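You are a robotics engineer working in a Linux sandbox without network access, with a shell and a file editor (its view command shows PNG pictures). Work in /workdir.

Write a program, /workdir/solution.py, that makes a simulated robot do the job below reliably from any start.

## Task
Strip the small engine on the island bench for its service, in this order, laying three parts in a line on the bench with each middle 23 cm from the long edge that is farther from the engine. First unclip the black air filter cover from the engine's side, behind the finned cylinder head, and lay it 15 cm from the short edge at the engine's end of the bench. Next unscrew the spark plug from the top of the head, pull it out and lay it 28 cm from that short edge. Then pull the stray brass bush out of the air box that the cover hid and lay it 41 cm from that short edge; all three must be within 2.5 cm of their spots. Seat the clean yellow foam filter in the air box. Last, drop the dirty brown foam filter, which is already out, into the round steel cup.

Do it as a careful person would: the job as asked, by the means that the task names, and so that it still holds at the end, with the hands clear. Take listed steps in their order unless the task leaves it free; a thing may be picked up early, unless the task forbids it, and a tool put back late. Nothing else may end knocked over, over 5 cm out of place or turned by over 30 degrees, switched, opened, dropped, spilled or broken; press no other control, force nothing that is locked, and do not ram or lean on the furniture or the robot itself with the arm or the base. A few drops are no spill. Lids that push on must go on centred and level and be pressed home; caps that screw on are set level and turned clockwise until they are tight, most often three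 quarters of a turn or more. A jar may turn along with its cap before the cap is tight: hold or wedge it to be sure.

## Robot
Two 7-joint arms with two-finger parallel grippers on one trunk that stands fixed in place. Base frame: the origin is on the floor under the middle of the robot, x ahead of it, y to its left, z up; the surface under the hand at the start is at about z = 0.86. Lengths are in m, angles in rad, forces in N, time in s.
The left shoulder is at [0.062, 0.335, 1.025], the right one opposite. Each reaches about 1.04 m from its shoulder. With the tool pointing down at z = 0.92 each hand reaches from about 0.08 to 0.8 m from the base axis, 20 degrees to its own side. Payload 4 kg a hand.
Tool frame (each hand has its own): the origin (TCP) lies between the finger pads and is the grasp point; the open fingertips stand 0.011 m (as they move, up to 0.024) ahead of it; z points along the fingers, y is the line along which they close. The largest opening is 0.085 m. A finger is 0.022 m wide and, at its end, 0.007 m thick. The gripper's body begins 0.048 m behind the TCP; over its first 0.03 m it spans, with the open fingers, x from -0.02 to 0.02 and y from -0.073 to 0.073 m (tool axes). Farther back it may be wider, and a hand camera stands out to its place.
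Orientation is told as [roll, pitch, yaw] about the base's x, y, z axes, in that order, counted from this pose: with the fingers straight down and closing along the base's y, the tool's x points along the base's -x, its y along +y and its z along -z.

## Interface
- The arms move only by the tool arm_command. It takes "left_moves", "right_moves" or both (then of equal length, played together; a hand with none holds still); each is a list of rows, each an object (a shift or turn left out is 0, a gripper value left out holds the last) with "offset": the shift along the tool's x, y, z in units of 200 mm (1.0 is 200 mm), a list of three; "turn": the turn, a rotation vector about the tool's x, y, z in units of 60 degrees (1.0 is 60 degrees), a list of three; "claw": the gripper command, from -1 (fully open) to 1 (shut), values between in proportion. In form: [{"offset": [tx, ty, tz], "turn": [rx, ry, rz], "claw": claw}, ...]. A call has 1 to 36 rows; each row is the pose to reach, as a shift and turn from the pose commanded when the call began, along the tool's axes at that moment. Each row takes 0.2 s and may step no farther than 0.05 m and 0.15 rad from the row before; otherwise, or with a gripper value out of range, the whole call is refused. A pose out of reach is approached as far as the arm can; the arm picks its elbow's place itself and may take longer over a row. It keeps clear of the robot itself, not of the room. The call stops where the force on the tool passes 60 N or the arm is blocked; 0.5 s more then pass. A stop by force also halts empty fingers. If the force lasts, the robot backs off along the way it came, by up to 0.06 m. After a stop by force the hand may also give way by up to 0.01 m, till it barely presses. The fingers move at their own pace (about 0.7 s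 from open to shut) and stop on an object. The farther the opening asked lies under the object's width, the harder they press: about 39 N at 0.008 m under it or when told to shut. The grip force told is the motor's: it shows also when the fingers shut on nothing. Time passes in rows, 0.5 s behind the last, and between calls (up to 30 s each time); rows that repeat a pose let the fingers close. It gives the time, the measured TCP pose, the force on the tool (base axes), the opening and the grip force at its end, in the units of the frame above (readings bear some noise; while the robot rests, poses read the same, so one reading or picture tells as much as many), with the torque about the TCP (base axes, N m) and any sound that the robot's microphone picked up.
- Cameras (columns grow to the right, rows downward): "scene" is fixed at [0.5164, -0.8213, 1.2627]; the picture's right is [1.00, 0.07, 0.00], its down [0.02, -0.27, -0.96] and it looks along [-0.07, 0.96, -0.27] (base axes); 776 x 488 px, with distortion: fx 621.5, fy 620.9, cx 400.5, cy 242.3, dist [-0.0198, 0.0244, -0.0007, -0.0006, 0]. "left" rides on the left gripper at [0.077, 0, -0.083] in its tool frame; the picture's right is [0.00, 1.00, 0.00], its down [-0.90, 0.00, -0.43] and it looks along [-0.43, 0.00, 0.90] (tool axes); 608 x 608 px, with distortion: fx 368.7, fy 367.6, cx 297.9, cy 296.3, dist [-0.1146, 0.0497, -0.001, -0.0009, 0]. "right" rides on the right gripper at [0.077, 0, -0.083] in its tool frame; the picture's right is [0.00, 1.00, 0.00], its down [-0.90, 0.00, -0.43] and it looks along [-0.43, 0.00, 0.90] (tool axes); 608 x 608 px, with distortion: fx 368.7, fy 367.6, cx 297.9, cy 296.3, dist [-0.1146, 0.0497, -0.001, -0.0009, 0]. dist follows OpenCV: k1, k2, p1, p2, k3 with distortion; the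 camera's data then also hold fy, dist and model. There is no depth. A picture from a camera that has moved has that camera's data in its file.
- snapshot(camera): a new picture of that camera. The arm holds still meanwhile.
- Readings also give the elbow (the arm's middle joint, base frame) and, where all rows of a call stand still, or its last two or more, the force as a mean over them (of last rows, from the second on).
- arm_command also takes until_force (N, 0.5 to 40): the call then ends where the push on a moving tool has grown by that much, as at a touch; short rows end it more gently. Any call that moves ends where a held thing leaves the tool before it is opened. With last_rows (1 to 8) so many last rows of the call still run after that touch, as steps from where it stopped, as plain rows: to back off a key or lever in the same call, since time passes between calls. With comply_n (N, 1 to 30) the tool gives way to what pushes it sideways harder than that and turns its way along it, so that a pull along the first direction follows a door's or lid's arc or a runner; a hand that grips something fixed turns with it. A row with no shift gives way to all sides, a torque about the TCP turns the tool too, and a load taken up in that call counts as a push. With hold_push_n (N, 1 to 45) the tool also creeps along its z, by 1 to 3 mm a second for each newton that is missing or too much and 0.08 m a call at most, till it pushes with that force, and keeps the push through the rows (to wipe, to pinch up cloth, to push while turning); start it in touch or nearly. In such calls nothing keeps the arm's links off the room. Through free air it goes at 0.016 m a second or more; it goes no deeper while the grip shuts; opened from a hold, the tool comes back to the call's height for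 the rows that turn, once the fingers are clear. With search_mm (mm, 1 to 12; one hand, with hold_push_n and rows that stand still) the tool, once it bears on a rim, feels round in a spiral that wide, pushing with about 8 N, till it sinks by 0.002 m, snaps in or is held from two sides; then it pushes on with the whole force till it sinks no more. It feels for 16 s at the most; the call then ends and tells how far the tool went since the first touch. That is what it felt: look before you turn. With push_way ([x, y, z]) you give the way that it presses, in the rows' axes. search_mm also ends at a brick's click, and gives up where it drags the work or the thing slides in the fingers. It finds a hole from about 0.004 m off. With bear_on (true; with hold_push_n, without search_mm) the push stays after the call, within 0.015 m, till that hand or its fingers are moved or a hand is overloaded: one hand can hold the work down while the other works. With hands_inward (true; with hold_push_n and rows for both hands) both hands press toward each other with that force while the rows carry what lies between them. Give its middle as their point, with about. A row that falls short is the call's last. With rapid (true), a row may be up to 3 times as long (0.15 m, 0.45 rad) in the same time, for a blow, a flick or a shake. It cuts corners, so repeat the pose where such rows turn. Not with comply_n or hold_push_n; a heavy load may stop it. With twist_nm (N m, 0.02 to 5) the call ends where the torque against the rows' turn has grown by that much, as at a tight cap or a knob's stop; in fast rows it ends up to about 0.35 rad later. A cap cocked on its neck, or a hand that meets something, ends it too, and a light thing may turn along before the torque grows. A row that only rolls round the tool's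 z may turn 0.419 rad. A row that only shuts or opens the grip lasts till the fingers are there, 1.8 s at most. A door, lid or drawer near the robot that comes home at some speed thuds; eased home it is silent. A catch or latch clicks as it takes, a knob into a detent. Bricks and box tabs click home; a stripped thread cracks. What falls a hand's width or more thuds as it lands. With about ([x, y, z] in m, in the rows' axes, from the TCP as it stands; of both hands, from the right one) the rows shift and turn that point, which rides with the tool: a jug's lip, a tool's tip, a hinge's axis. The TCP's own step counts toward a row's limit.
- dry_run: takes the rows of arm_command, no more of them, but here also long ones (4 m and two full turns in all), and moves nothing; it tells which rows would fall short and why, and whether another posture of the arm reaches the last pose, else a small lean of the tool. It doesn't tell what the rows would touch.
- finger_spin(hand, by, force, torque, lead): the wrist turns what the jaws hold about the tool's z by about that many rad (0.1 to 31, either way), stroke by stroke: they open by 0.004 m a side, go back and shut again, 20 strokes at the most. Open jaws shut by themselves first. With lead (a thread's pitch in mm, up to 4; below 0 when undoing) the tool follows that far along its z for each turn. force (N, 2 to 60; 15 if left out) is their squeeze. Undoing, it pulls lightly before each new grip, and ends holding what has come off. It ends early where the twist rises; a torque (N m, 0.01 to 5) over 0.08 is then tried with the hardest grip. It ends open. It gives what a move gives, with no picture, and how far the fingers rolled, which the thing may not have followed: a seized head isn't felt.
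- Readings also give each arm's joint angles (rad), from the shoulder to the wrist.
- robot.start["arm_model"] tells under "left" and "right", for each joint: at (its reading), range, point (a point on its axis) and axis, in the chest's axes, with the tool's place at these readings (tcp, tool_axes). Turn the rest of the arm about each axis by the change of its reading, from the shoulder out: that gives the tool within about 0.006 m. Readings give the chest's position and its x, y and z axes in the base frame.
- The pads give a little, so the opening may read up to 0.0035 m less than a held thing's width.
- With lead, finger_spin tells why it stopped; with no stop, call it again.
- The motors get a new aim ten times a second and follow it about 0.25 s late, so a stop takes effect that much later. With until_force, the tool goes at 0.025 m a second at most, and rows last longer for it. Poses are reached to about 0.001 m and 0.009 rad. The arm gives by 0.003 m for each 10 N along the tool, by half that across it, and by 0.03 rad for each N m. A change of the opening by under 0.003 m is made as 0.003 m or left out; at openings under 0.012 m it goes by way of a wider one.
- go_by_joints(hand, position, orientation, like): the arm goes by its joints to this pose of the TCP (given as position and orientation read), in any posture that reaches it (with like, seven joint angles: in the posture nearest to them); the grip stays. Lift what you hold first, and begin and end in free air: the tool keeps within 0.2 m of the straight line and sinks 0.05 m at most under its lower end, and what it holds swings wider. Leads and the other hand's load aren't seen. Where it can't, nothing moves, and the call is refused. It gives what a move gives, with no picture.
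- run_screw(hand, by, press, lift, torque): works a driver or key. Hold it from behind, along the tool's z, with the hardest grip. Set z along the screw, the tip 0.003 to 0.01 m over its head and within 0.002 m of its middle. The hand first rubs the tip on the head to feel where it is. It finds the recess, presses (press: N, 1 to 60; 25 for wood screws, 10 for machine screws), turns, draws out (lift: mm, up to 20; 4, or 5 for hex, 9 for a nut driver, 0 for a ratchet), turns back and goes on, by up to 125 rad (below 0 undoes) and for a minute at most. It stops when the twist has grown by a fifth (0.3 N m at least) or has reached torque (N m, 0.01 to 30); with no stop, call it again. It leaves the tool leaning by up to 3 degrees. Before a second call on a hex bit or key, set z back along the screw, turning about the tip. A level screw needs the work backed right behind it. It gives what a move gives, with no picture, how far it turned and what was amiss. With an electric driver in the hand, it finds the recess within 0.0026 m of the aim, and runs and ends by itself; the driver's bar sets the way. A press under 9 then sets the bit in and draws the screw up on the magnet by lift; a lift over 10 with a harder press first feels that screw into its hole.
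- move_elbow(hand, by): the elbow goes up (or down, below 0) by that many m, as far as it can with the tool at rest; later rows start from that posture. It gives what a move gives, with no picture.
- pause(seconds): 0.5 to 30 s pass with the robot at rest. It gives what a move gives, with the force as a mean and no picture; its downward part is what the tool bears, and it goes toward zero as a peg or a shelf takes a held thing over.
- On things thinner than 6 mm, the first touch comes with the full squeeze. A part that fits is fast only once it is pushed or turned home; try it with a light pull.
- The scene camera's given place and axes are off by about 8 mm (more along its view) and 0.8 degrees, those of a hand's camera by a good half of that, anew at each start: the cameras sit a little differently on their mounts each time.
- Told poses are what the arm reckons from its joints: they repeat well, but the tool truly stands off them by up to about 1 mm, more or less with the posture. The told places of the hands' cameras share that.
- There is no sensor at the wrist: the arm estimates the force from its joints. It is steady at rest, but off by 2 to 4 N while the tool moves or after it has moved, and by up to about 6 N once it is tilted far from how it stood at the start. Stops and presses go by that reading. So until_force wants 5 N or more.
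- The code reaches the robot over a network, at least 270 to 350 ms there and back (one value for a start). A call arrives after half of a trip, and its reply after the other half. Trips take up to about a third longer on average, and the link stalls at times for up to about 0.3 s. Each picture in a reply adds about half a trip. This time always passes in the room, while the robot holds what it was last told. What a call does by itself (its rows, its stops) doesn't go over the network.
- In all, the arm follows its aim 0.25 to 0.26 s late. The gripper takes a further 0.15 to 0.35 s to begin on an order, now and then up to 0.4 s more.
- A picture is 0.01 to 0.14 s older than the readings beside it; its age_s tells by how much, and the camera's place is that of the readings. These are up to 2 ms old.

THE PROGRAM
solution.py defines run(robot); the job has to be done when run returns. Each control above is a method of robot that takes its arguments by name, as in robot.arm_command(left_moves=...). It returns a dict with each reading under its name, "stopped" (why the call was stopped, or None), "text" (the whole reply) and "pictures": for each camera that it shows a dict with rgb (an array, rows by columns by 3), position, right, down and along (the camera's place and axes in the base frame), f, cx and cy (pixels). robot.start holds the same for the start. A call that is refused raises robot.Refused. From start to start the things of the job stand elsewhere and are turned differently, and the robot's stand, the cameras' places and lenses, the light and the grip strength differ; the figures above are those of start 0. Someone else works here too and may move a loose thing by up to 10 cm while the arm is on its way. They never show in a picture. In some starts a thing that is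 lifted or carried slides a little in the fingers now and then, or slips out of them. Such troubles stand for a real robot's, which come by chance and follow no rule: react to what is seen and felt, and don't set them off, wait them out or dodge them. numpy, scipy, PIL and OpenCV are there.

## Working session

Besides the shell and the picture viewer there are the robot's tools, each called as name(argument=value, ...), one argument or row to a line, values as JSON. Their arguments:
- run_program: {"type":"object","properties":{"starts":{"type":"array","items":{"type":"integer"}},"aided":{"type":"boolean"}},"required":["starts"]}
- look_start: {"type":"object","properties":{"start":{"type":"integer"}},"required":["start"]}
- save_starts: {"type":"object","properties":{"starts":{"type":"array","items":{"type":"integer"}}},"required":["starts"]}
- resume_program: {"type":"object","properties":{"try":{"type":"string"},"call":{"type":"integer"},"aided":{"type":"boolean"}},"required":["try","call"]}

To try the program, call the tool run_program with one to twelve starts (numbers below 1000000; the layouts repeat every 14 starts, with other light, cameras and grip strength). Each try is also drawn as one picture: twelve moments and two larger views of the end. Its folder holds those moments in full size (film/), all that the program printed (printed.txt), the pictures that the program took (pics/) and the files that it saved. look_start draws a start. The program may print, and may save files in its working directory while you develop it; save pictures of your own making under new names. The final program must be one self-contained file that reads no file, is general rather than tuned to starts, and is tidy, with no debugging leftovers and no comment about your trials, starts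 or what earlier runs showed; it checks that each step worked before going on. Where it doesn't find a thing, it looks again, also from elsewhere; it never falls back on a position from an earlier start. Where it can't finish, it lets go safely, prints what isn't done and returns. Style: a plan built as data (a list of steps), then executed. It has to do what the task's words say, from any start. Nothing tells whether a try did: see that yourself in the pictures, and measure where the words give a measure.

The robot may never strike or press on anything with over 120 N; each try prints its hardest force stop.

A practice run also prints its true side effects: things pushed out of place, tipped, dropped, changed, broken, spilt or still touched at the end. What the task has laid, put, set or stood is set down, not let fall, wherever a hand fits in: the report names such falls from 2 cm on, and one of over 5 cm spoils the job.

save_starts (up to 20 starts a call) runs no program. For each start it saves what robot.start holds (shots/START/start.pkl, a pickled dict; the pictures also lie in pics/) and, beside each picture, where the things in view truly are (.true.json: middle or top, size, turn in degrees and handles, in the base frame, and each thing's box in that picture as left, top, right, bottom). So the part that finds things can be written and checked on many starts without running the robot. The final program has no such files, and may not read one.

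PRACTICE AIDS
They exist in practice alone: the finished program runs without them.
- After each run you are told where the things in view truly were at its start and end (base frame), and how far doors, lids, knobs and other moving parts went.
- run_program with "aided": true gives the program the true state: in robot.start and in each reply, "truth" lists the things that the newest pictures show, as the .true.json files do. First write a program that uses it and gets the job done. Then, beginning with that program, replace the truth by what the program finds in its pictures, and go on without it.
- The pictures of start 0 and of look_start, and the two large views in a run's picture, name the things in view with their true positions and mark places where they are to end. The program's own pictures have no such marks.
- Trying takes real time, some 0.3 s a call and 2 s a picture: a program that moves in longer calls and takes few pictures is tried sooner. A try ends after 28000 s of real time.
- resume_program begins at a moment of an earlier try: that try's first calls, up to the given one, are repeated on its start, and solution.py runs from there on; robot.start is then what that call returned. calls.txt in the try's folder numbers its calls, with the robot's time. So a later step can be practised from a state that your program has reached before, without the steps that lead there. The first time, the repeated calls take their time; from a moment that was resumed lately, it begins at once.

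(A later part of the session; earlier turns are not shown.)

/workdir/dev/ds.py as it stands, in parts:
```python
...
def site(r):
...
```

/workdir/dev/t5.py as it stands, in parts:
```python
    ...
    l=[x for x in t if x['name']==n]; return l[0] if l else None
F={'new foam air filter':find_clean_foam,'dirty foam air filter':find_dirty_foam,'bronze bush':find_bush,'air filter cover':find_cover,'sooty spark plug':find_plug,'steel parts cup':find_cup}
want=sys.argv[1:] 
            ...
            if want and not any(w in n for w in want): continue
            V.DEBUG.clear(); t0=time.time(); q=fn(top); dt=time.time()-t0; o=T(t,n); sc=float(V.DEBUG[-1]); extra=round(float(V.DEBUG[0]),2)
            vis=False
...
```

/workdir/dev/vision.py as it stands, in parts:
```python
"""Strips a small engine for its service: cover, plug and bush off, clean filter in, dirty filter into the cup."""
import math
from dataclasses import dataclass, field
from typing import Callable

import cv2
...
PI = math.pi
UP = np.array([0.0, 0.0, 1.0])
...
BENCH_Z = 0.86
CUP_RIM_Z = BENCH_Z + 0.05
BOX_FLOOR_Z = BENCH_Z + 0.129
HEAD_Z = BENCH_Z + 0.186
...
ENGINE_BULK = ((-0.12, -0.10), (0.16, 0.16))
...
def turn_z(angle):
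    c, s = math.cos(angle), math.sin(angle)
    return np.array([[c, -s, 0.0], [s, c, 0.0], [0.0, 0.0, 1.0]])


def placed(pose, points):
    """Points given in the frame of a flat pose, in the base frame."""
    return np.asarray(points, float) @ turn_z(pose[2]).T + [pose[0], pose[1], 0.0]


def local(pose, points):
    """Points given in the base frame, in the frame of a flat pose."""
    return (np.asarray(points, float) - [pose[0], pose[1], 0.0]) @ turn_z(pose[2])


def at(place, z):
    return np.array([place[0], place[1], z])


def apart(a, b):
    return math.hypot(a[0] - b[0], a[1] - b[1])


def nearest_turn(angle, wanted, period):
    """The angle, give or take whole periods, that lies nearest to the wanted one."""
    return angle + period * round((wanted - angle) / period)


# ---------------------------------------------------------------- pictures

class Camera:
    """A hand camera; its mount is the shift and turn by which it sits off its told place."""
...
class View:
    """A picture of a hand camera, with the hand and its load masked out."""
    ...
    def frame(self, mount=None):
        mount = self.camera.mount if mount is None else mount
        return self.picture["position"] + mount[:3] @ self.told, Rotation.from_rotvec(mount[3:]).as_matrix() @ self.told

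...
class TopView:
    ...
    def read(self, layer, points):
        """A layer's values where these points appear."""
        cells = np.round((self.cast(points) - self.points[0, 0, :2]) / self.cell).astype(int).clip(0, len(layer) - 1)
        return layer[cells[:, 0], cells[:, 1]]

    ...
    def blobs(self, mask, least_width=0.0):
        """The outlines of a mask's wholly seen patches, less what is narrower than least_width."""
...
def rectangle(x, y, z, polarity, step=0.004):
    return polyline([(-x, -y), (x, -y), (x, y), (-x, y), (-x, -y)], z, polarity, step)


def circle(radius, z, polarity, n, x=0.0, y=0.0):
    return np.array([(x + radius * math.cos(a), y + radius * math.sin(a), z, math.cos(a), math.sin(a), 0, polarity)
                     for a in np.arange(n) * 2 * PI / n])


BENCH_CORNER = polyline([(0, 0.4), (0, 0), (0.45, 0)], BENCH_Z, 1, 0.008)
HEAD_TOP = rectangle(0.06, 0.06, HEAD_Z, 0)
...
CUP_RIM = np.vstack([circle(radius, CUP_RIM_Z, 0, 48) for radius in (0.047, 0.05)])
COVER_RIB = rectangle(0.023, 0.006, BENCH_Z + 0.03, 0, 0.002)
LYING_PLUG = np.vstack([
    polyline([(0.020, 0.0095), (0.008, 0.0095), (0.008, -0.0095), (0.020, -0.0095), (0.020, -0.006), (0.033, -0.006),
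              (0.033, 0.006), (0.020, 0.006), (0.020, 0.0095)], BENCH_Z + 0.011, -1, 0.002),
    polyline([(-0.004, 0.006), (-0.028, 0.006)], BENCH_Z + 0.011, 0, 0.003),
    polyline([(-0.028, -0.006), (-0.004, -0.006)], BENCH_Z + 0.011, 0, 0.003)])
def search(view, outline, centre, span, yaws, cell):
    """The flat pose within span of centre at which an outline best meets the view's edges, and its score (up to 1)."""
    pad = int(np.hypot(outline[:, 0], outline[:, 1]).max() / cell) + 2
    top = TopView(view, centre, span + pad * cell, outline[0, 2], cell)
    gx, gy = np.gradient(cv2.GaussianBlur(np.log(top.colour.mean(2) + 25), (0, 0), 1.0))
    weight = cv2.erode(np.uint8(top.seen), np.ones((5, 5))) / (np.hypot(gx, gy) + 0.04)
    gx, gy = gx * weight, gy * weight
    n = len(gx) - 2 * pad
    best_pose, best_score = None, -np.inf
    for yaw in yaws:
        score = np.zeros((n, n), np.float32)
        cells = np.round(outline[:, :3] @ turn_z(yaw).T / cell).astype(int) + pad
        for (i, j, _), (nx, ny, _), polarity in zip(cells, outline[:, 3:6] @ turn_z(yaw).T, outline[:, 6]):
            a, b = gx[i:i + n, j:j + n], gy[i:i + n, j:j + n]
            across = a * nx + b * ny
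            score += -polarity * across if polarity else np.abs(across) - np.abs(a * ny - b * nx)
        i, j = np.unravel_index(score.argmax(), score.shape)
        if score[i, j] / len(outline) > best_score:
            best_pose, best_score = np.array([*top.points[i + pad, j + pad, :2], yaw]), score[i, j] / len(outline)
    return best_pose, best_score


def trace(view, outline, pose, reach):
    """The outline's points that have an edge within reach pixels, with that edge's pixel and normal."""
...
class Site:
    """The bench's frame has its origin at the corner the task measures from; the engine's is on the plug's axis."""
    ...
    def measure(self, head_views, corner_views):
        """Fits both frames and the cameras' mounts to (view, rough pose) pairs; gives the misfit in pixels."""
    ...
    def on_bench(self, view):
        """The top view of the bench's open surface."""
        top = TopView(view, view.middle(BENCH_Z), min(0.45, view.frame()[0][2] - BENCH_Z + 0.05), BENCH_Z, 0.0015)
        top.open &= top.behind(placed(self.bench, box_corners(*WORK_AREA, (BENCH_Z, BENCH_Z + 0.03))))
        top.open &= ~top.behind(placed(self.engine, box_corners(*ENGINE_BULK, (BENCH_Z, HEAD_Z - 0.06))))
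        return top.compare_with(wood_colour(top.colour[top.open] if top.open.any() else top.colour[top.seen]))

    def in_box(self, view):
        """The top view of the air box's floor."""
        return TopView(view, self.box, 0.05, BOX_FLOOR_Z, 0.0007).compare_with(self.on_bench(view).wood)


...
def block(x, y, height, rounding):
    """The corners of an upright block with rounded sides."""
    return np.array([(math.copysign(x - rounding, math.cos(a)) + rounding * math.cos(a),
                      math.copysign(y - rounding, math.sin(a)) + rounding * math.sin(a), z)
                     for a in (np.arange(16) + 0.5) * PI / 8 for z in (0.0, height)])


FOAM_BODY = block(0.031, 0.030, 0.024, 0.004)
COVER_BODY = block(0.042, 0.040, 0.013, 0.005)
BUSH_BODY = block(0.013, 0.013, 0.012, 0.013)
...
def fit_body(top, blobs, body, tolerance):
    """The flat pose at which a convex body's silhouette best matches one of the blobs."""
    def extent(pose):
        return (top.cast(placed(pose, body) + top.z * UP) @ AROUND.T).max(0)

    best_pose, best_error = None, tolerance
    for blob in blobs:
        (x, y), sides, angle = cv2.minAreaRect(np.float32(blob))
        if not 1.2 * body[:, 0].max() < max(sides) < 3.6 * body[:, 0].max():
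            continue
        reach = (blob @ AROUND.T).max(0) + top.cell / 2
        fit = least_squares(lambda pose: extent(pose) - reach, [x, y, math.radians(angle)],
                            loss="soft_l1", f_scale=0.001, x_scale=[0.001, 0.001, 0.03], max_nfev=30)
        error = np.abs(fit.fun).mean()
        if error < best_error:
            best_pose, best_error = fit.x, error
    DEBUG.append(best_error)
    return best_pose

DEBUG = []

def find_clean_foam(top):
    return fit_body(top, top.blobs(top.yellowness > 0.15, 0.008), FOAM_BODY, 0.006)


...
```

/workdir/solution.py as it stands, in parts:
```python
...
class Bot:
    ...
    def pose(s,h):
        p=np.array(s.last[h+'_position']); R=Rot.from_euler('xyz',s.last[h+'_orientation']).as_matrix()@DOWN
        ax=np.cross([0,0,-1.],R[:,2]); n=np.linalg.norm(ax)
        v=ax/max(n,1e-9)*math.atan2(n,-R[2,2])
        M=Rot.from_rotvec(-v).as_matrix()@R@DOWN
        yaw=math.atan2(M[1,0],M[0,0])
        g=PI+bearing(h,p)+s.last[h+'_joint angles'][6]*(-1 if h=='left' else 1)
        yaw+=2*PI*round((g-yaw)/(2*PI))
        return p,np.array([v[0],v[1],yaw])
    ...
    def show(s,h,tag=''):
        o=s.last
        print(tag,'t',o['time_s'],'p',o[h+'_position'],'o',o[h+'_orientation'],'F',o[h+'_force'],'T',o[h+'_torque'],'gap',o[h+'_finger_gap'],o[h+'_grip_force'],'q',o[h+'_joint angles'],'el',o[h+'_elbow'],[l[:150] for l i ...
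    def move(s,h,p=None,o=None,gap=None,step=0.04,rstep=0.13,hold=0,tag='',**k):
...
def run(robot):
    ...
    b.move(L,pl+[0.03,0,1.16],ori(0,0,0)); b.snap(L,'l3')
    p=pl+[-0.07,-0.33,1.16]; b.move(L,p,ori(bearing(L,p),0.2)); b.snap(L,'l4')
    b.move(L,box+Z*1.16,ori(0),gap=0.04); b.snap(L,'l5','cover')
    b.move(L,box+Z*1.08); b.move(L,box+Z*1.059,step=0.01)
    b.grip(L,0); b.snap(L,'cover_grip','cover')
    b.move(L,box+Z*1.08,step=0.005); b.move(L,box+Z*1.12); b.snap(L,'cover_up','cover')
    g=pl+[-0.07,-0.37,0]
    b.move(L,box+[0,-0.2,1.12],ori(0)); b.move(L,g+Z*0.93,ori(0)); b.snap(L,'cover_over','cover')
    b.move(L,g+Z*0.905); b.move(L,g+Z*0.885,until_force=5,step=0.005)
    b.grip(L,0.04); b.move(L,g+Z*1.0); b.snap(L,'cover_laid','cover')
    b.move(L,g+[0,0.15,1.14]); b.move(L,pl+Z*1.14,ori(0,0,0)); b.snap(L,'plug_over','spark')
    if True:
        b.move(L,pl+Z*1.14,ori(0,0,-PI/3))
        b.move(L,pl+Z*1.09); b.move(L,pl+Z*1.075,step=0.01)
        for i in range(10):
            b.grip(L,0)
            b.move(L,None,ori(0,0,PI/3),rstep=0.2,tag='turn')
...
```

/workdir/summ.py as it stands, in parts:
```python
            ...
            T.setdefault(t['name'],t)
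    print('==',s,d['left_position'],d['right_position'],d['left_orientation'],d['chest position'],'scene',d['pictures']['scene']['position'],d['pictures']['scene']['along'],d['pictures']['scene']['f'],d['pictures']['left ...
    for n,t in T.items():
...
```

```bash
cd /workdir; python3 - <<'EOF'
s=open('dev/vision.py').read()
def rep(a,b,n=1):
    global s
    assert s.count(a)>=1,a
    s=s.replace(a,b)
rep("from dataclasses import dataclass, field\n","from dataclasses import dataclass\nfrom functools import partial\n")
rep('''    DEBUG.append(best_error)
    return best_pose

DEBUG = []

''','''    return best_pose


''')
rep("COVER_BODY = block(0.042, 0.040, 0.013, 0.005)","COVER_BODY = block(0.0395, 0.0395, 0.013, 0.005)")
rep("COVER_RIB = rectangle(0.023, 0.006, BENCH_Z + 0.03, 0, 0.002)","COVER_RIB = rectangle(0.023, 0.006, 0.03, 0, 0.002)")
rep("BENCH_Z + 0.011","0.011")
rep('''BENCH_CORNER = ''','''def raised(outline, z):
    return outline + [0, 0, z, 0, 0, 0, 0]


BENCH_CORNER = ''')
a=s.index('def find_clean_foam(')
s=s[:a]+'''def brown(top):
    return (top.light < 0.4 + 2.5 * top.yellowness) & (top.yellowness > 0.01) & (top.yellowness < 0.15)


def find_clean_foam(top):
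    return fit_body(top, top.blobs(top.yellowness > 0.15, 0.008), FOAM_BODY, 0.004)


def find_dirty_foam(top):
    return fit_body(top, top.blobs(brown(top), 0.012), FOAM_BODY, 0.004)


def find_bush(top):
    brass = cv2.morphologyEx(np.uint8(top.yellowness > 0.13), cv2.MORPH_CLOSE, np.ones((3, 3))) > 0
    return fit_body(top, top.blobs(brass), BUSH_BODY, 0.003)


def find_cover(top):
    """Its yaw is along the rib."""
    pose = fit_body(top, top.blobs((top.light < 0.7) & (top.yellowness < -0.015), 0.012), COVER_BODY, 0.003)
    if pose is None:
        return None
    rib, score = search(top.view, raised(COVER_RIB, top.z), pose, 0.004, [pose[2], pose[2] + PI / 2], 0.001)
    return np.array([*pose[:2], rib[2]]) if score > 0.16 else None


def find_plug(top):
    """Its yaw points from the terminal to the thread."""
    best_pose, best_score = None, 0.46
    for blob in top.blobs((top.light < 0.55) & (top.redness > 0.07), 0.004):
        centre, sides, _ = cv2.minAreaRect(np.float32(blob))
        if 0.015 < max(sides) < 0.045 and min(sides) > 0.009:
            pose, score = search(top.view, raised(LYING_PLUG, top.z), centre, 0.034, np.arange(0, 2 * PI, 0.1), 0.001)
            porcelain = placed(pose, [(x, 0, top.z + 0.012) for x in (-0.008, -0.014, -0.02)])
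            if score > best_score and np.median(top.read(top.light, porcelain)) > 0.5:
                best_pose, best_score = pose, score
    return best_pose


def find_cup(top):
    pose, _ = search(top.view, CUP_RIM, top.view.middle(CUP_RIM_Z), 0.4 * len(top.seen) * top.cell, [0.0], 0.002)
    pose, score = search(top.view, CUP_RIM, pose, 0.004, [0.0], 0.001)
    share_seen = top.read(top.seen, placed(pose, CUP_RIM[:, :3])).mean()
    stands_free = top.read(top.open, at(pose, BENCH_Z)[None])[0]
    return pose if stands_free and share_seen > 0.6 and score > 0.42 * share_seen else None
'''
open('dev/vision.py','w').write(s)
t=open('dev/t5.py').read()
t=t.replace("V.DEBUG.clear(); ","").replace("sc=float(V.DEBUG[-1]); extra=round(float(V.DEBUG[0]),2)","sc=0; extra=0")
open('dev/t5.py','w').write(t)
EOF
cat > dev/control.py <<'EOF'


# ---------------------------------------------------------------- the arms
# A hand's pose is (x, y, z, lean about x, lean about y, heading); the heading is the side that its camera is on.

OPEN = 0.085
FINGERS_DOWN = np.diag([1.0, -1.0, -1.0])
CAMERA_IN_TOOL = np.array([0.077, 0.0, -0.083])
WRIST_BEHIND, WRIST_REACH = 0.31, 0.70
ROWS_A_CALL = 20


class Setback(Exception):
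    """Something went wrong that another attempt may mend."""


def axes_of(pose):
    return Rotation.from_rotvec([pose[3], pose[4], 0.0]).as_matrix() @ turn_z(pose[5]) @ FINGERS_DOWN


def shifted(pose, by):
    return pose + [*by, 0.0, 0.0, 0.0]


def lifted(pose, by):
    return shifted(pose, by * UP)


def swung(pose, angle):
    """A hand's pose turned about the vertical through the origin."""
    turn = turn_z(angle)
    return np.array([*turn @ pose[:3], *turn[:2, :2] @ pose[3:5], pose[5] + angle])


def fingertip_drop(pose, gap):
    """How far the lowest corner of the fingertips hangs under the TCP."""
    x, y, z = axes_of(pose)[2]
    return 0.011 * abs(x) + (gap / 2 + 0.007) * abs(y) - (0.024 - 0.013 * (gap / OPEN) ** 2.2) * z


class Arm:
    def __init__(self, robot, side, rest):
        self.robot, self.side, self.camera, self.reading = robot, side, Camera(), robot.start
        self.shoulder = np.add(robot.start["chest position"], robot.start["arm_model"][side]["point"][1])
        self.rest = self.stance(rest)
        self.aim = self.measured()
        self.hold = None  # while it holds something: the hand's pose, from the thing's foot, that sets it down

    def told(self, name):
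        return self.reading[f"{self.side}_{name}"]

    def bearing(self, place):
        return math.atan2(place[1] - self.shoulder[1], place[0] - self.shoulder[0])

    def measured(self):
        axes = Rotation.from_euler("xyz", self.told("orientation")).as_matrix() @ turn_z(PI) @ FINGERS_DOWN
        hinge = np.cross(-UP, axes[:, 2])
        lean = hinge / max(np.linalg.norm(hinge), 1e-9) * math.acos(np.clip(-axes[2, 2], -1, 1))
        ahead = Rotation.from_rotvec(-lean).apply(axes[:, 0])
        roll = self.told("joint angles")[6] * (1 if self.side == "right" else -1)
        heading = nearest_turn(math.atan2(ahead[1], ahead[0]), self.bearing(self.told("position")) + roll, 2 * PI)
        return np.array([*self.told("position"), *lean[:2], heading])

    def stance(self, point, heading=None, lean=0.0):
        """The pose at a point that leans away from the shoulder by at least lean, and as far as the reach needs."""
        way, out, up = self.bearing(point), apart(point, self.shoulder), point[2] - self.shoulder[2]
        while lean < 0.9 and WRIST_REACH < math.hypot(out - WRIST_BEHIND * math.sin(lean),
                                                      up + WRIST_BEHIND * math.cos(lean)):
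            lean += 0.02
        return np.array([*point, lean * math.sin(way), -lean * math.cos(way), way if heading is None else heading])

    def viewpoint(self, point, distance, heading=None):
        """The pose from which the camera sees a point clear of the fingers."""
        sight = CAMERA_IN_TOOL + distance * np.array([-0.1, 0.0, 1.0])
        pose = self.stance(point + sight[2] * UP, heading, 0.15)
        return np.array([*point - axes_of(pose) @ sight, *pose[3:]])

    def command(self, rows, **options):
        self.reading = self.robot.arm_command(**{f"{self.side}_moves": rows}, **options)

    def move(self, *poses, step=0.04, touch=None, bound=False):
        """Goes through the poses in straight lines; gives False where a push of touch N ends that early.

        A bound hand grips something fixed, so that its readings are no guide to its aim."""
        path, last = [], self.aim
        for pose in poses:
            change = pose - last
            rows = max(np.linalg.norm(change[:3]) / step, (np.linalg.norm(change[3:5]) + abs(change[5])) / 0.14)
            path += list(np.linspace(last, pose, math.ceil(rows - 1e-3) + 1)[1:])
            last = pose
        for first in range(0, len(path), ROWS_A_CALL):
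            part, axes = path[first:first + ROWS_A_CALL], axes_of(self.aim)
            self.command([{"offset": list((pose[:3] - self.aim[:3]) @ axes / 0.2),
                           "turn": list(Rotation.from_matrix(axes.T @ axes_of(pose)).as_rotvec() / (PI / 3))}
                          for pose in part], **({"until_force": touch} if touch else {}))
            stopped, off = self.reading["stopped"], self.measured() - part[-1]
            astray = not bound and (np.linalg.norm(off[:3]) > 0.008 or np.linalg.norm(off[3:]) > 0.05)
            self.aim = part[-1] + off * (1 if stopped or astray else 0 if bound else 0.5)
            if self.hold is not None and not self.grips():
                self.hold = None
                raise Setback("it slipped out of the fingers")
            if stopped and touch:
                return False
            if stopped or astray:
                raise Setback(f"the {self.side} arm did not arrive: {stopped or 'out of reach'}")
        return True

    def lower(self, pose, force=8):
        """Goes down into a place that should be free."""
        if not self.move(pose, step=0.01, touch=force):
            raise Setback("something is in the hand's way")

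    def touch_down(self, pose):
        """Feels down for a support that is expected at pose; gives how far above that it was met."""
        self.move(lifted(pose, 0.018))
        for _ in range(3):
            before = self.aim[2]
            self.move(lifted(pose, -0.015), step=0.005, touch=5)
            if self.aim[2] < pose[2] + 0.004 or before - self.aim[2] < 0.002:
                break
        return self.aim[2] - pose[2]

    def grip(self, gap):
        self.command([{"claw": 1 - 2 * gap / OPEN}])

    def grips(self):
        return self.told("grip_force") > 1.0 and self.told("finger_gap") > 0.005

    def release(self, *gaps):
        self.hold = None
        for gap in gaps:
            self.grip(gap)

    def look(self):
        if self.hold is None and self.told("finger_gap") < OPEN - 0.005:
            self.grip(OPEN)
        return View(self.robot.snapshot(camera=self.side)["pictures"][self.side], self.camera, self.hold is not None)


# ---------------------------------------------------------------- handling things on the bench

@dataclass(frozen=True)
class Thing:
    name: str
    find: Callable
    width: float = 0.0      # between the faces that are gripped
    opening: float = OPEN   # of the fingers on their way down
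    squeeze: float = 0.0    # the opening asked for while it is held
    tips: float = 0.0       # height of the fingertips over its foot
    waist: float = 0.0      # height of the gripped place over its foot
    symmetry: float = PI    # turn after which it can be gripped alike
    lean: float = 0.0       # of the hand, so that it still reaches where the thing is to go


COVER = Thing("air filter cover", find_cover, 0.012, 0.04, tips=0.0155, waist=0.024)
PLUG = Thing("spark plug", find_plug, 0.021, 0.045, tips=0.002, waist=0.01, lean=0.1)
BUSH = Thing("brass bush", find_bush, 0.026, 0.038, tips=0.003, waist=0.007, symmetry=PI / 4, lean=0.25)
CLEAN_FOAM = Thing("clean filter", find_clean_foam, 0.06, 0.082, 0.046, tips=0.013, waist=0.018, symmetry=PI / 2)
DIRTY_FOAM = Thing("dirty filter", find_dirty_foam, 0.06, 0.082, 0.046, tips=0.007, waist=0.014, symmetry=PI / 2)
CUP = Thing("steel cup", find_cup)

CARRY_Z, OVER_ENGINE_Z = BENCH_Z + 0.105, HEAD_Z + 0.085
ENGINE_ZONE = ((-0.20, -0.17), (0.24, 0.24))
HAND_PLAN = np.array([(-0.04, -0.075, 0), (-0.04, 0.075, 0), (0.04, -0.075, 0), (0.04, 0.075, 0), (0.12, 0, 0)])


def outside(points, area):
    """How far points lie outside a rectangle; below 0 within it."""
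    beyond = np.maximum(np.subtract(area[0], points[..., :2]), points[..., :2] - area[1])
    return np.linalg.norm(beyond.clip(0), axis=-1) + beyond.max(-1).clip(None, 0)


class Job:
    def __init__(self, robot):
        self.left = Arm(robot, "left", np.array([0.35, 0.45, 1.22]))
        self.right = Arm(robot, "right", np.array([0.30, -0.46, 1.20]))
        self.site = Site()
        self.overviews = []
        self.last_place = {}
        self.freed = set()

    def safe_height(self, poses):
        if self.site.engine is None:
            return OVER_ENGINE_Z
        return np.maximum(CARRY_Z, OVER_ENGINE_Z - 2.5 * outside(local(self.site.engine, poses[..., :3]), ENGINE_ZONE).clip(0))

    def travel(self, arm, goal):
        """Goes up, across and down, once the other arm is out of the way."""
        if goal is not arm.rest:
            self.park(self.right if arm is self.left else self.left)
        path = np.linspace(arm.aim, goal, math.ceil(apart(arm.aim, goal) / 0.03) + 2)
        path[:, 2] = np.maximum(path[:, 2], self.safe_height(path))
        arm.move(*path, goal)

    def park(self, arm):
        if np.linalg.norm(arm.aim[:3] - arm.rest[:3]) > 0.02:
            self.travel(arm, arm.rest)

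    def look_at(self, arm, point, distance=0.25, heading=None):
        pose = arm.viewpoint(point, distance, heading)
        self.travel(arm, lifted(pose, max(0.0, self.safe_height(pose) - pose[2])))
        return arm.look()

    def look_on_bench(self, arm, thing, place, distance=0.25):
        """The thing's flat pose (or None) as seen from over a place, and the top view."""
        top = self.site.on_bench(self.look_at(arm, at(place, BENCH_Z), distance))
        pose = thing.find(top)
        if pose is not None:
            self.last_place[thing] = pose
        return pose, top

    def locate(self, arm, thing):
        """Looks where the thing last was, then all over the bench; gives its flat pose (or None) and the top view."""
        hints = [self.last_place[thing]] if thing in self.last_place else [
            pose for pose in (thing.find(self.site.on_bench(view)) for view in self.overviews) if pose is not None][:1]
        grid = placed(self.site.bench, [(u, v, 0) for u in (0.13, 0.34, 0.55) for v in (0.12, 0.27, 0.42)])
        grid = sorted((place for place in grid if apart(place, arm.shoulder) < 0.9),
                      key=partial(apart, (hints or [arm.aim])[0]))
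        for place in hints + grid:
            pose, top = self.look_on_bench(arm, thing, place, 0.3)
            if pose is not None:
                break
        return pose, top

    def clearest_heading(self, arm, thing, pose, top, wanted):
        """The heading, of those that fit the thing, that keeps the fingers off other things and the hand off the engine."""
        clutter = top.seen & ((top.light < 0.4) | (np.abs(top.yellowness) > 0.07))
        fingers = [(x, side * (thing.opening / 2 + y), BENCH_Z)
                   for x in (-0.012, 0, 0.012) for y in (0.002, 0.008, 0.016) for side in (-1, 1)]

        def cost(heading):
            frame = (pose[0], pose[1], heading)
            intrusion = -outside(local(self.site.engine, placed(frame, HAND_PLAN)), ENGINE_BULK).min()
            return 6 * top.read(clutter, placed(frame, fingers)).mean() + 40 * max(0.0, intrusion) + \
                0.4 * abs(heading - wanted) + 9 * (abs(heading - arm.bearing(pose)) > 2.6)

        return min((nearest_turn(pose[2] + turn, arm.bearing(pose), 2 * PI)
                    for turn in np.arange(0, 2 * PI - 0.01, thing.symmetry)), key=cost)

    @staticmethod
    def grasp_pose(arm, thing, foot, heading):
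        pose = arm.stance(foot + 0.07 * UP, heading, thing.lean)
        height = thing.tips + max(fingertip_drop(pose, gap) for gap in (thing.opening, thing.squeeze or thing.width))
        along = axes_of(pose)[:, 2]
        return np.array([*foot + thing.waist * UP + along * (height - thing.waist) / along[2], *pose[3:]])

    def take(self, arm, thing, foot, heading):
        """Grips the thing that stands at foot, from a hover over it."""
        pose = self.grasp_pose(arm, thing, foot, heading)
        arm.grip(thing.opening)
        arm.move(lifted(pose, 0.04))
        arm.lower(pose)
        arm.grip(thing.squeeze)
        if not arm.grips():
            raise Setback(f"the fingers missed the {thing.name}")
        arm.hold = shifted(pose, -foot)

    def fetch(self, arm, thing, heading=None):
        """Picks the thing up from the bench; gives False if it is not there."""
        pose, top = self.locate(arm, thing)
        if pose is None:
            return False
        for _ in range(4):
            heading = self.clearest_heading(arm, thing, pose, top, arm.bearing(pose) if heading is None else heading)
            self.travel(arm, lifted(self.grasp_pose(arm, thing, at(pose, BENCH_Z), heading), 0.08))
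            expected, top = pose, self.site.on_bench(arm.look())
            pose = thing.find(top)
            if pose is None:
                pose, top = self.locate(arm, thing)
            elif apart(pose, expected) < 0.015:
                break
            if pose is None:
                return False
        if thing is not BUSH:
            heading = nearest_turn(pose[2], heading, thing.symmetry)
        self.take(arm, thing, at(pose, BENCH_Z), heading)
        return True

    def carry(self, arm, thing, goal):
        try:
            self.travel(arm, goal)
        finally:
            self.last_place[thing] = arm.aim

    def set_down(self, arm, thing, place):
        hold = arm.hold
        if np.linalg.norm(hold[3:5]) > 0.05:
            hold = swung(hold, arm.bearing(place) - math.atan2(hold[3], -hold[4]))
        pose = shifted(hold, at(place, BENCH_Z))
        self.carry(arm, thing, lifted(pose, 0.05))
        arm.touch_down(pose)
        gap = arm.told("finger_gap")
        arm.release(gap + 0.006, max(thing.opening, min(gap + 0.014, OPEN)))
        arm.move(lifted(arm.aim, 0.06))

    def spot(self, from_short_edge):
        return placed(self.site.bench, [from_short_edge, FROM_LONG_EDGE, BENCH_Z])


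# ---------------------------------------------------------------- the steps

FROM_LONG_EDGE = 0.23
SPOT_TOLERANCE = 0.016
PLUG_GRIP_Z = HEAD_Z + 0.029
BOX_RIM_Z = BOX_FLOOR_Z + 0.036
STROKE = 2 * PI / 3


def sight(view, outline, near=None):
    """The flat pose of the bench's corner or the cylinder head in a view, or None."""
    large = outline is BENCH_CORNER
    cell, fine = (0.004, 0.015) if large else (0.002, 0.04)
    if near is None:
        pose, score = search(view, outline, view.middle(outline[0, 2]), 0.3 if large else 0.2, np.arange(-0.4, 0.41, fine), cell)
    else:
        pose, score = search(view, outline, near, 0.035, near[2] + fine * np.arange(-4, 5), cell)
    normals = trace(view, outline, pose, 8)[2]
    both_ways = len(normals) > 20 and np.linalg.svd(normals, compute_uv=False)[1] > 2.5
    return pose if score > 0.33 and both_ways else None


def sight_first(job, arm, outline, places, distance):
    for place in places:
        view = job.look_at(arm, at(place, outline[0, 2]), distance, 0.0)
        pose = sight(view, outline)
        if pose is not None:
            return view, pose
    raise Setback("the bench's corner or the engine was not found")


def survey(job):
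    """Sights the bench's corner and the cylinder head from several sides, which also shows how the cameras sit."""
    left, right = job.left, job.right
    first = right.look()
    view, corner = sight_first(job, right, BENCH_CORNER, [(0.42, -0.2), (0.42, 0.0), (0.42, -0.4), (0.6, -0.2)], 0.45)
    middle = placed(corner, [0.1, 0.1, BENCH_Z])
    corner_views = [view, first, job.look_at(right, middle, 0.36, corner[2] + 1.7),
                    job.look_at(left, placed(corner, [0.1, 0.18, BENCH_Z]), 0.42)]
    beside = placed(corner, [(0.25, v, 0) for v in (0.6, 0.45, 0.72)] + [(0.45, 0.6, 0)])
    view, head = sight_first(job, left, HEAD_TOP, beside, 0.3)
    head_views = [view]
    for spin in (-PI / 2, PI / 2):
        job.travel(left, left.stance(at(head, HEAD_Z + 0.115), head[2] + spin))
        head_views.append(left.look())
    head_views.append(job.look_at(left, placed(head, [0.05, 0.01, HEAD_Z]), 0.23, head[2]))
    heads = [(view, pose) for view in head_views if (pose := sight(view, HEAD_TOP, head)) is not None]
    corners = [(view, pose) for view in corner_views if (pose := sight(view, BENCH_CORNER, corner)) is not None]
    if len(heads) < 3 or len(corners) < 3 or job.site.measure(heads, corners) > 0.6:
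        job.site = Site()
        raise Setback("the views of the bench and the engine do not agree")
    job.overviews = corner_views + head_views[:1]


def surveyed(job):
    return job.site.engine is not None


def unclip_cover(job):
    arm, box = job.left, job.site.box
    foot = at(box, BOX_RIM_Z - 0.005)
    job.travel(arm, lifted(job.grasp_pose(arm, COVER, foot, box[2]), 0.07))
    job.take(arm, COVER, foot, box[2])
    job.freed.add(COVER)
    job.last_place[COVER] = box
    arm.move(lifted(arm.aim, 0.022), step=0.005)


def unscrew_plug(job):
    """Turns the plug anticlockwise, stroke by stroke, until it follows a light pull."""
    arm, engine = job.left, job.site.engine

    def stroke_start():
        return arm.stance(at(engine, PLUG_GRIP_Z), engine[2] - STROKE / 2)

    def mid_plane():
        pose = arm.measured()
        across = axes_of(pose)[:2, 1]
        return [*across, across @ pose[:2]]

    job.travel(arm, lifted(stroke_start(), 0.06))
    arm.grip(0.04)
    arm.lower(stroke_start())
    for _ in range(24):
        arm.grip(0.0)
        if not arm.grips():
            raise Setback("the fingers missed the spark plug")
        planes = [mid_plane()]
        arm.move(arm.aim + [0, 0, 0, 0, 0, STROKE], bound=True)
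        planes.append(mid_plane())
        height = arm.measured()[2]
        arm.move(lifted(arm.aim, 0.004), bound=True)
        if arm.measured()[2] - height > 0.0025:
            break
        arm.move(lifted(arm.aim, -0.004), bound=True)
        arm.grip(0.036)
        # The gripped plug draws the hand onto its mid-plane, so two grips tell its axis better than the camera.
        axis = np.linalg.solve(np.array(planes)[:, :2], np.array(planes)[:, 2])
        if apart(axis, engine) < 0.006:
            engine[:2] = axis
        arm.move(stroke_start())
    else:
        raise Setback("the spark plug does not come free")
    job.freed.add(PLUG)
    job.last_place[PLUG] = engine
    arm.hold = np.array([-0.004, 0.0, 0.023, 0.0, -1.13, 0.0])  # leaning far over, so that the plug comes to lie
    arm.move(lifted(arm.aim, 0.02), step=0.005)


def pull_bush(job):
    arm, box = job.left, job.site.box
    for distance in (0.22, 0.27):
        pose = find_bush(job.site.in_box(job.look_at(arm, at(box, BOX_FLOOR_Z), distance, box[2])))
        if pose is not None:
            break
    else:
        raise Setback("the bush is not to be seen in the air box")
    foot = at(pose, BOX_FLOOR_Z)
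    arm.move(lifted(job.grasp_pose(arm, BUSH, foot, box[2]), 0.09))
    job.take(arm, BUSH, foot, box[2])
    job.freed.add(BUSH)
    job.last_place[BUSH] = box
    arm.move(lifted(arm.aim, 0.05), step=0.02)


def strip(part, take_off, from_short_edge, job):
    """Takes a part off the engine, or up from where it has fallen, and lays it on its spot."""
    if job.left.hold is None and not (part in job.freed and job.fetch(job.left, part)):
        take_off(job)
    job.set_down(job.left, part, job.spot(from_short_edge))


def lies_on_spot(part, from_short_edge, job):
    spot = job.spot(from_short_edge)
    for distance in (0.24, 0.32):
        pose, _ = job.look_on_bench(job.left, part, spot, distance)
        if pose is not None:
            return apart(pose, spot) < SPOT_TOLERANCE
    return False


def seat_filter(job):
    arm, box = job.left, job.site.box
    if arm.hold is not None or job.fetch(arm, CLEAN_FOAM, box[2]):
        pose = shifted(swung(arm.hold, box[2] - arm.hold[5]), at(box, BOX_FLOOR_Z + 0.02))
        job.carry(arm, CLEAN_FOAM, lifted(pose, 0.035))
        arm.move(pose, step=0.005, touch=5)
        arm.release(0.058, 0.072)
        arm.move(lifted(arm.aim, 0.045))
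    pose = arm.stance(at(box, BOX_FLOOR_Z + 0.046), box[2])
    if apart(arm.aim, pose) > 0.02:
        job.travel(arm, lifted(pose, 0.06))
    arm.grip(0.03)
    arm.touch_down(pose)
    arm.move(lifted(pose, 0.06))


def filter_is_seated(job):
    box = job.site.box
    for distance in (0.22, 0.27):
        pose = find_clean_foam(job.site.in_box(job.look_at(job.left, at(box, BOX_FLOOR_Z), distance, box[2])))
        if pose is not None and apart(pose, box) < 0.008:
            return True
    return False


def locate_cup(job):
    cup, _ = job.locate(job.right, CUP)
    if cup is None:
        raise Setback("the steel cup was not found")
    return cup


def discard_filter(job):
    arm = job.right
    cup = locate_cup(job)
    if arm.hold is None and not job.fetch(arm, DIRTY_FOAM):
        raise Setback("the dirty filter was not found")
    try:
        for _ in range(4):
            expected = cup
            cup, _ = job.look_on_bench(arm, CUP, cup, 0.26)
            if cup is None:
                cup = locate_cup(job)
            elif apart(cup, expected) < 0.015:
                break
    finally:
        job.last_place[DIRTY_FOAM] = arm.aim
    pose = arm.stance(at(cup, CUP_RIM_Z + 0.02), lean=min(0.3, np.linalg.norm(arm.hold[3:5])))
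    job.carry(arm, DIRTY_FOAM, lifted(pose, 0.035))
    arm.move(pose, step=0.01, touch=5)
    arm.release(0.072)
    arm.move(lifted(arm.aim, 0.06))


def filter_is_in_cup(job):
    cup, top = job.locate(job.right, CUP)
    if cup is None:
        return False
    inside, around = (top.read(brown(top), placed(cup, circle(radius, z, 0, 48)[:, :3])).mean()
                      for radius, z in ((0.015, BENCH_Z + 0.026), (0.055, CUP_RIM_Z)))
    return inside > 0.7 and around < 0.1


# ---------------------------------------------------------------- the plan

ATTEMPTS = 5


@dataclass(frozen=True)
class Step:
    what: str
    do: Callable
    check: Callable


def make_plan():
    parts = [("unclip", COVER, unclip_cover, 0.15), ("unscrew", PLUG, unscrew_plug, 0.28), ("pull out", BUSH, pull_bush, 0.41)]
    return [
        Step("measure the bench and the engine", survey, surveyed),
        *(Step(f"{verb} the {part.name} and lay it on its spot",
               partial(strip, part, take_off, from_short_edge), partial(lies_on_spot, part, from_short_edge))
          for verb, part, take_off, from_short_edge in parts),
        Step("seat the clean filter in the air box", seat_filter, filter_is_seated),
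        Step("drop the dirty filter into the steel cup", discard_filter, filter_is_in_cup),
    ]


def back_off(job):
    """Takes an empty hand up and away from whatever it is near."""
    for arm in (job.left, job.right):
        if arm.hold is None:
            if arm.grips():
                arm.grip(min(OPEN, arm.told("finger_gap") + 0.012))
            arm.move(lifted(arm.aim, max(0.0, job.safe_height(arm.aim) - arm.aim[2])))


def carry_out(job, step):
    for attempt in range(ATTEMPTS):
        try:
            if attempt:
                back_off(job)
            step.do(job)
            if step.check(job):
                return True
            print(f"{step.what}: not right yet")
        except Setback as setback:
            print(f"{step.what}: {setback}")
    return False


def run(robot):
    job, plan = Job(robot), make_plan()
    undone = list(plan)
    while undone and carry_out(job, undone[0]):
        undone.pop(0)
    if not undone:
        undone = [step for step in plan if not (step.check(job) or carry_out(job, step))]
    back_off(job)
    job.park(job.left)
    job.park(job.right)
    print("Not done: " + "; ".join(step.what for step in undone) if undone else "The job is done.")
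EOF
cat > dev/hook.py <<'EOF'


# ---- dev hook
import pickle as _pk, builtins as _b, time as _t
def _log(*a):
    with open('log.txt','a') as f: _b.print(*a,file=f)
def print(*a):
    _log('PRINT',*a); _b.print(*a)
class _R:
    def __init__(s,r): s.r=r; s.start=r.start; s.Refused=r.Refused; s.n=0; s.job=None
    def __getattr__(s,name):
        def f(**k):
            import inspect
            who='/'.join(x.function for x in inspect.stack(0)[1:9][::-1] if x.function not in('run','_run','carry_out','command','<listcomp>','<genexpr>','<module>'))
            o=getattr(s.r,name)(**k); s.n+=1
            if name=='snapshot':
                c=k['camera']; j=_J[0]; arm=getattr(j,c)
                p=dict(o['pictures'][c],cam=c,mount=arm.camera.mount,loaded=arm.hold is not None,bench=j.site.bench,engine=j.site.engine,tcp=arm.aim,who=who)
                _pk.dump((p,o.get('truth')),open(f'{s.n:03d}_{c[0]}.pkl','wb'))
                _log(s.n,who,'SNAP',[(x['name'][:9],x.get('centre'),x.get('tilt')) for x in o.get('truth',[]) if any(w in x['name'] for w in('foam','cover','spark','bush','cup'))])
            else:
                h='left' if 'left_moves' in k else 'right'
                _log(s.n,who,h[0],'t',o['time_s'],o[h+'_position'],o[h+'_orientation'],'F',o[h+'_force'],'gap',o[h+'_finger_gap'],o[h+'_grip_force'],'q',o[h+'_joint angles'],o['stopped'] or '',[l[:200] for l in o['text'].split('\n') if not l.startswith(('left_','right_','chest','time','left joints','right joints','stopped'))] or '')
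            return o
        return f
_J=[]; _init=Job.__init__
def _i(self,robot): _init(self,robot); _J.append(self)
Job.__init__=_i
_run=run
def run(robot):
    _run(_R(robot)); j=_J[0]; _log('SITE',j.site.bench,j.site.engine,j.left.camera.mount,j.right.camera.mount)
EOF
cat > dev/build.sh <<'EOF'
#!/bin/bash
cd /workdir
if [ "$1" = final ]; then cat dev/vision.py dev/control.py > solution.py; else cat dev/vision.py dev/control.py dev/hook.py $2 > solution.py; fi
python3 -m py_compile solution.py && rm -rf __pycache__
EOF
chmod +x dev/build.sh; dev/build.sh; python3 dev/t5.py | grep -v bad | cut -c1-170; python3 --version
```

```text
new foam air filter time 0.001
   full 48 err [1.4 2.2 3.2] score [0. 0. 0. 0. 0.]
   part 3 err [1.  2.1 2.4] score [0. 0. 0. 0. 0.]
   false 0 []
   miss 0 []
dirty foam air filter time 0.002
   full 49 err [2.4 4.7 6.1] score [0. 0. 0. 0. 0.]
   part 1 err [8.6 8.6 8.6] score [0. 0. 0. 0. 0.]
   false 0 []
   miss 5 ['006_start13/44_cup3', '006_start5/44_cup3', '006_start6/44_cup3', '006_start7/44_cup3', '006_start9/44_cup3']
bronze bush time 0.001
   full 28 err [1.5 2.5 3.3] score [0. 0. 0. 0. 0.]
   false 0 []
   miss 0 []
air filter cover time 0.002
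   full 12 err [1.6 3.  3.7] score [0. 0. 0. 0. 0.]
   part 12 err [1.2 2.4 2.4] score [0. 0. 0. 0. 0.]
   false 0 []
   miss 0 []
   rib [0, 0, 0, 0, 0, 0, 0, 0] []
sooty spark plug time 0.01
   full 7 err [3.2 3.6 3.6] score [0. 0. 0. 0. 0.]
   part 16 err [2.3 7.5 8.2] score [0. 0. 0. 0. 0.]
   false 0 []
   miss 0 []
steel parts cup time 0.034
   full 31 err [1.2 2.4 6.8] score [0. 0. 0. 0. 0.]
   part 25 err [1.9 3.5 5.5] score [0. 0. 0. 0. 0.]
   false 0 []
   miss 0 []
Python 3.13.15
```

run_program(
  starts=[8,11],
  aided=true,
)

```text
start 8: the program ran to its end; ended at 302 s after 148 calls; force stops 0; side effects: none; picture: runs/007_start8/film.png
truly, at the start (base frame, m): air filter cover middle [0.53, 0.305, 1.036], turned 0.0 degrees; island bench top top [1.0, 0.07, 0.86], turned 0.0 degrees; sooty spark plug middle [0.42, 0.27, 1.067], turned 0.0 degrees; new foam air filter middle [0.32, 0.05, 0.872]; engine air box top [0.53, 0.305, 0.989], turned 0.0 degrees; dirty foam air filter middle [0.72, -0.2, 0.872]; steel parts cup middle [0.396, -0.255, 0.885], turned 103.0 degrees; front left head bolt middle [0.376, 0.226, 1.051], turned to 150.0 degrees (shut 0.0, open 240.0); back left head bolt middle [0.376, 0.314, 1.051], turned to 240.0 degrees (shut 0.0, open 240.0); front right head bolt middle [0.464, 0.226, 1.051], turned to 150.0 degrees (shut 0.0, open 240.0); back right head bolt middle [0.464, 0.314, 1.051], turned to 240.0 degrees (shut 0.0, open 240.0); oil filler cap middle [0.508, 0.215, 0.991], turned 0.0 degrees; engine flywheel middle [0.328, 0.27, 0.937], turned to 0.0 degrees (shut 0.0, open 360.0); nut bin middle [0.24, 0.17, 0.88], turned -180.0 degrees; hex nut middle [0.24, 0.172, 0.868], turned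 -160.0 degrees; hex nut middle [0.24, 0.205, 0.868], turned -180.0 degrees
truly, at the end (base frame, m): air filter cover middle [0.351, -0.099, 0.876], turned 0.0 degrees; sooty spark plug middle [0.48, -0.09, 0.87], turned -137.0 degrees; bronze bush middle [0.61, -0.1, 0.866], turned 145.0 degrees; new foam air filter middle [0.534, 0.305, 1.001]; engine air box top [0.53, 0.305, 0.989], turned 0.0 degrees; dirty foam air filter middle [0.396, -0.252, 0.875]; steel parts cup middle [0.396, -0.255, 0.885], turned 103.0 degrees; back left head bolt middle [0.376, 0.314, 1.051], turned to 240.0 degrees (shut 0.0, open 240.0); back right head bolt middle [0.464, 0.314, 1.051], turned to 240.0 degrees (shut 0.0, open 240.0); front left head bolt middle [0.376, 0.226, 1.051], turned to 150.0 degrees (shut 0.0, open 240.0); front right head bolt middle [0.464, 0.226, 1.051], turned to 150.0 degrees (shut 0.0, open 240.0); engine flywheel middle [0.328, 0.27, 0.937], turned to 0.0 degrees (shut 0.0, open 360.0); oil filler cap middle [0.508, 0.215, 0.991], turned 0.0 degrees
truly, parts that move: front left head bolt turns from 0 (shut) to 240 (open) degrees: 150 at the start, 150 to 150 on the way, 150 at the end; back left head bolt turns from 0 (shut) to 240 (open) degrees: 240 at the start, 240 to 240 on the way, 240 at the end; front right head bolt turns from 0 (shut) to 240 (open) degrees: 150 at the start, 150 to 150 on the way, 150 at the end; back right head bolt turns from 0 (shut) to 240 (open) degrees: 240 at the start, 240 to 240 on the way, 240 at the end; engine flywheel turns from 0 (shut) to 360 (open) degrees: 0 at the start, 0 to 0 on the way, 0 at the end; front left wheel nut turns from 0 (shut) to 240 (open) degrees: 150 at the start, 150 to 150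 on the way, 150 at the end; back left wheel nut turns from 0 (shut) to 240 (open) degrees: 240 at the start, 240 to 240 on the way, 240 at the end; front right wheel nut turns from 0 (shut) to 240 (open) degrees: 240 at the start, 240 to 240 on the way, 240 at the end
The job is done.

start 11: the program ran to its end; ended at 411 s after 231 calls; force stops 0; side effects: old filter is still touched; picture: runs/007_start11/film.png
truly, at the start (base frame, m): air filter cover middle [0.58, 0.355, 1.036], turned 0.0 degrees; island bench top top [1.05, 0.12, 0.86], turned 0.0 degrees; sooty spark plug middle [0.47, 0.32, 1.067], turned 0.0 degrees; new foam air filter middle [0.37, 0.1, 0.872]; engine air box top [0.58, 0.355, 0.989], turned 0.0 degrees; dirty foam air filter middle [0.77, -0.15, 0.872]; steel parts cup middle [0.337, -0.17, 0.885], turned -11.0 degrees; back left head bolt middle [0.426, 0.364, 1.051], turned to 240.0 degrees (shut 0.0, open 240.0); back right head bolt middle [0.514, 0.364, 1.051], turned to 240.0 degrees (shut 0.0, open 240.0); front left head bolt middle [0.426, 0.276, 1.051], turned to 150.0 degrees (shut 0.0, open 240.0); engine flywheel middle [0.378, 0.32, 0.937], turned to 0.0 degrees (shut 0.0, open 360.0)
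truly, at the end (base frame, m): air filter cover middle [0.4, -0.048, 0.876], turned 0.0 degrees; sooty spark plug middle [0.525, -0.05, 0.87], turned 51.0 degrees; bronze bush middle [0.661, -0.047, 0.866], turned 146.0 degrees; new foam air filter middle [0.579, 0.355, 1.001]; engine air box top [0.58, 0.355, 0.989], turned 0.0 degrees; dirty foam air filter middle [0.297, -0.458, 1.174]; steel parts cup middle [0.337, -0.17, 0.885], turned -11.0 degrees; back left head bolt middle [0.426, 0.364, 1.051], turned to 240.0 degrees (shut 0.0, open 240.0); back right head bolt middle [0.514, 0.364, 1.051], turned to 240.0 degrees (shut 0.0, open 240.0); front left head bolt middle [0.426, 0.276, 1.051], turned to 150.0 degrees (shut 0.0, open 240.0); front right head bolt middle [0.514, 0.276, 1.051], turned to 150.0 degrees (shut 0.0, open 240.0); engine flywheel middle [0.378, 0.32, 0.937], turned to 0.0 degrees (shut 0.0, open 360.0); oil filler cap middle [0.558, 0.265, 0.991], turned 0.0 degrees; hex nut middle [0.29, 0.255, 0.868], turned 180.0 degrees; nut bin middle [0.29, 0.22, 0.88], turned 180.0 degrees; hex nut middle [0.29, 0.222, 0.868], turned -160.0 degrees
truly, parts that move: back left head bolt turns from 0 (shut) to 240 (open) degrees: 240 at the start, 240 to 240 on the way, 240 at the end; back right head bolt turns from 0 (shut) to 240 (open) degrees: 240 at the start, 240 to 240 on the way, 240 at the end; front left head bolt turns from 0 (shut) to 240 (open) degrees: 150 at the start, 150 to 150 on the way, 150 at the end; engine flywheel turns from 0 (shut) to 360 (open) degrees: 0 at the start, 0 to 0 on the way, 0 at the end; front right head bolt turns from 0 (shut) to 240 (open) degrees: 150 at the start, 150 to 150 on the way, 150 at the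 end; front left wheel nut turns from 0 (shut) to 240 (open) degrees: 150 at the start, 150 to 150 on the way, 150 at the end; back left wheel nut turns from 0 (shut) to 240 (open) degrees: 240 at the start, 240 to 240 on the way, 240 at the end; front right wheel nut turns from 0 (shut) to 240 (open) degrees: 240 at the start, 240 to 240 on the way, 240 at the end
drop the dirty filter into the steel cup: the steel cup was not found
drop the dirty filter into the steel cup: the steel cup was not found
drop the dirty filter into the steel cup: the steel cup was not found
drop the dirty filter into the steel cup: the steel cup was not found
drop the dirty filter into the steel cup: the steel cup was not found
Not done: drop the dirty filter into the steel cup
```

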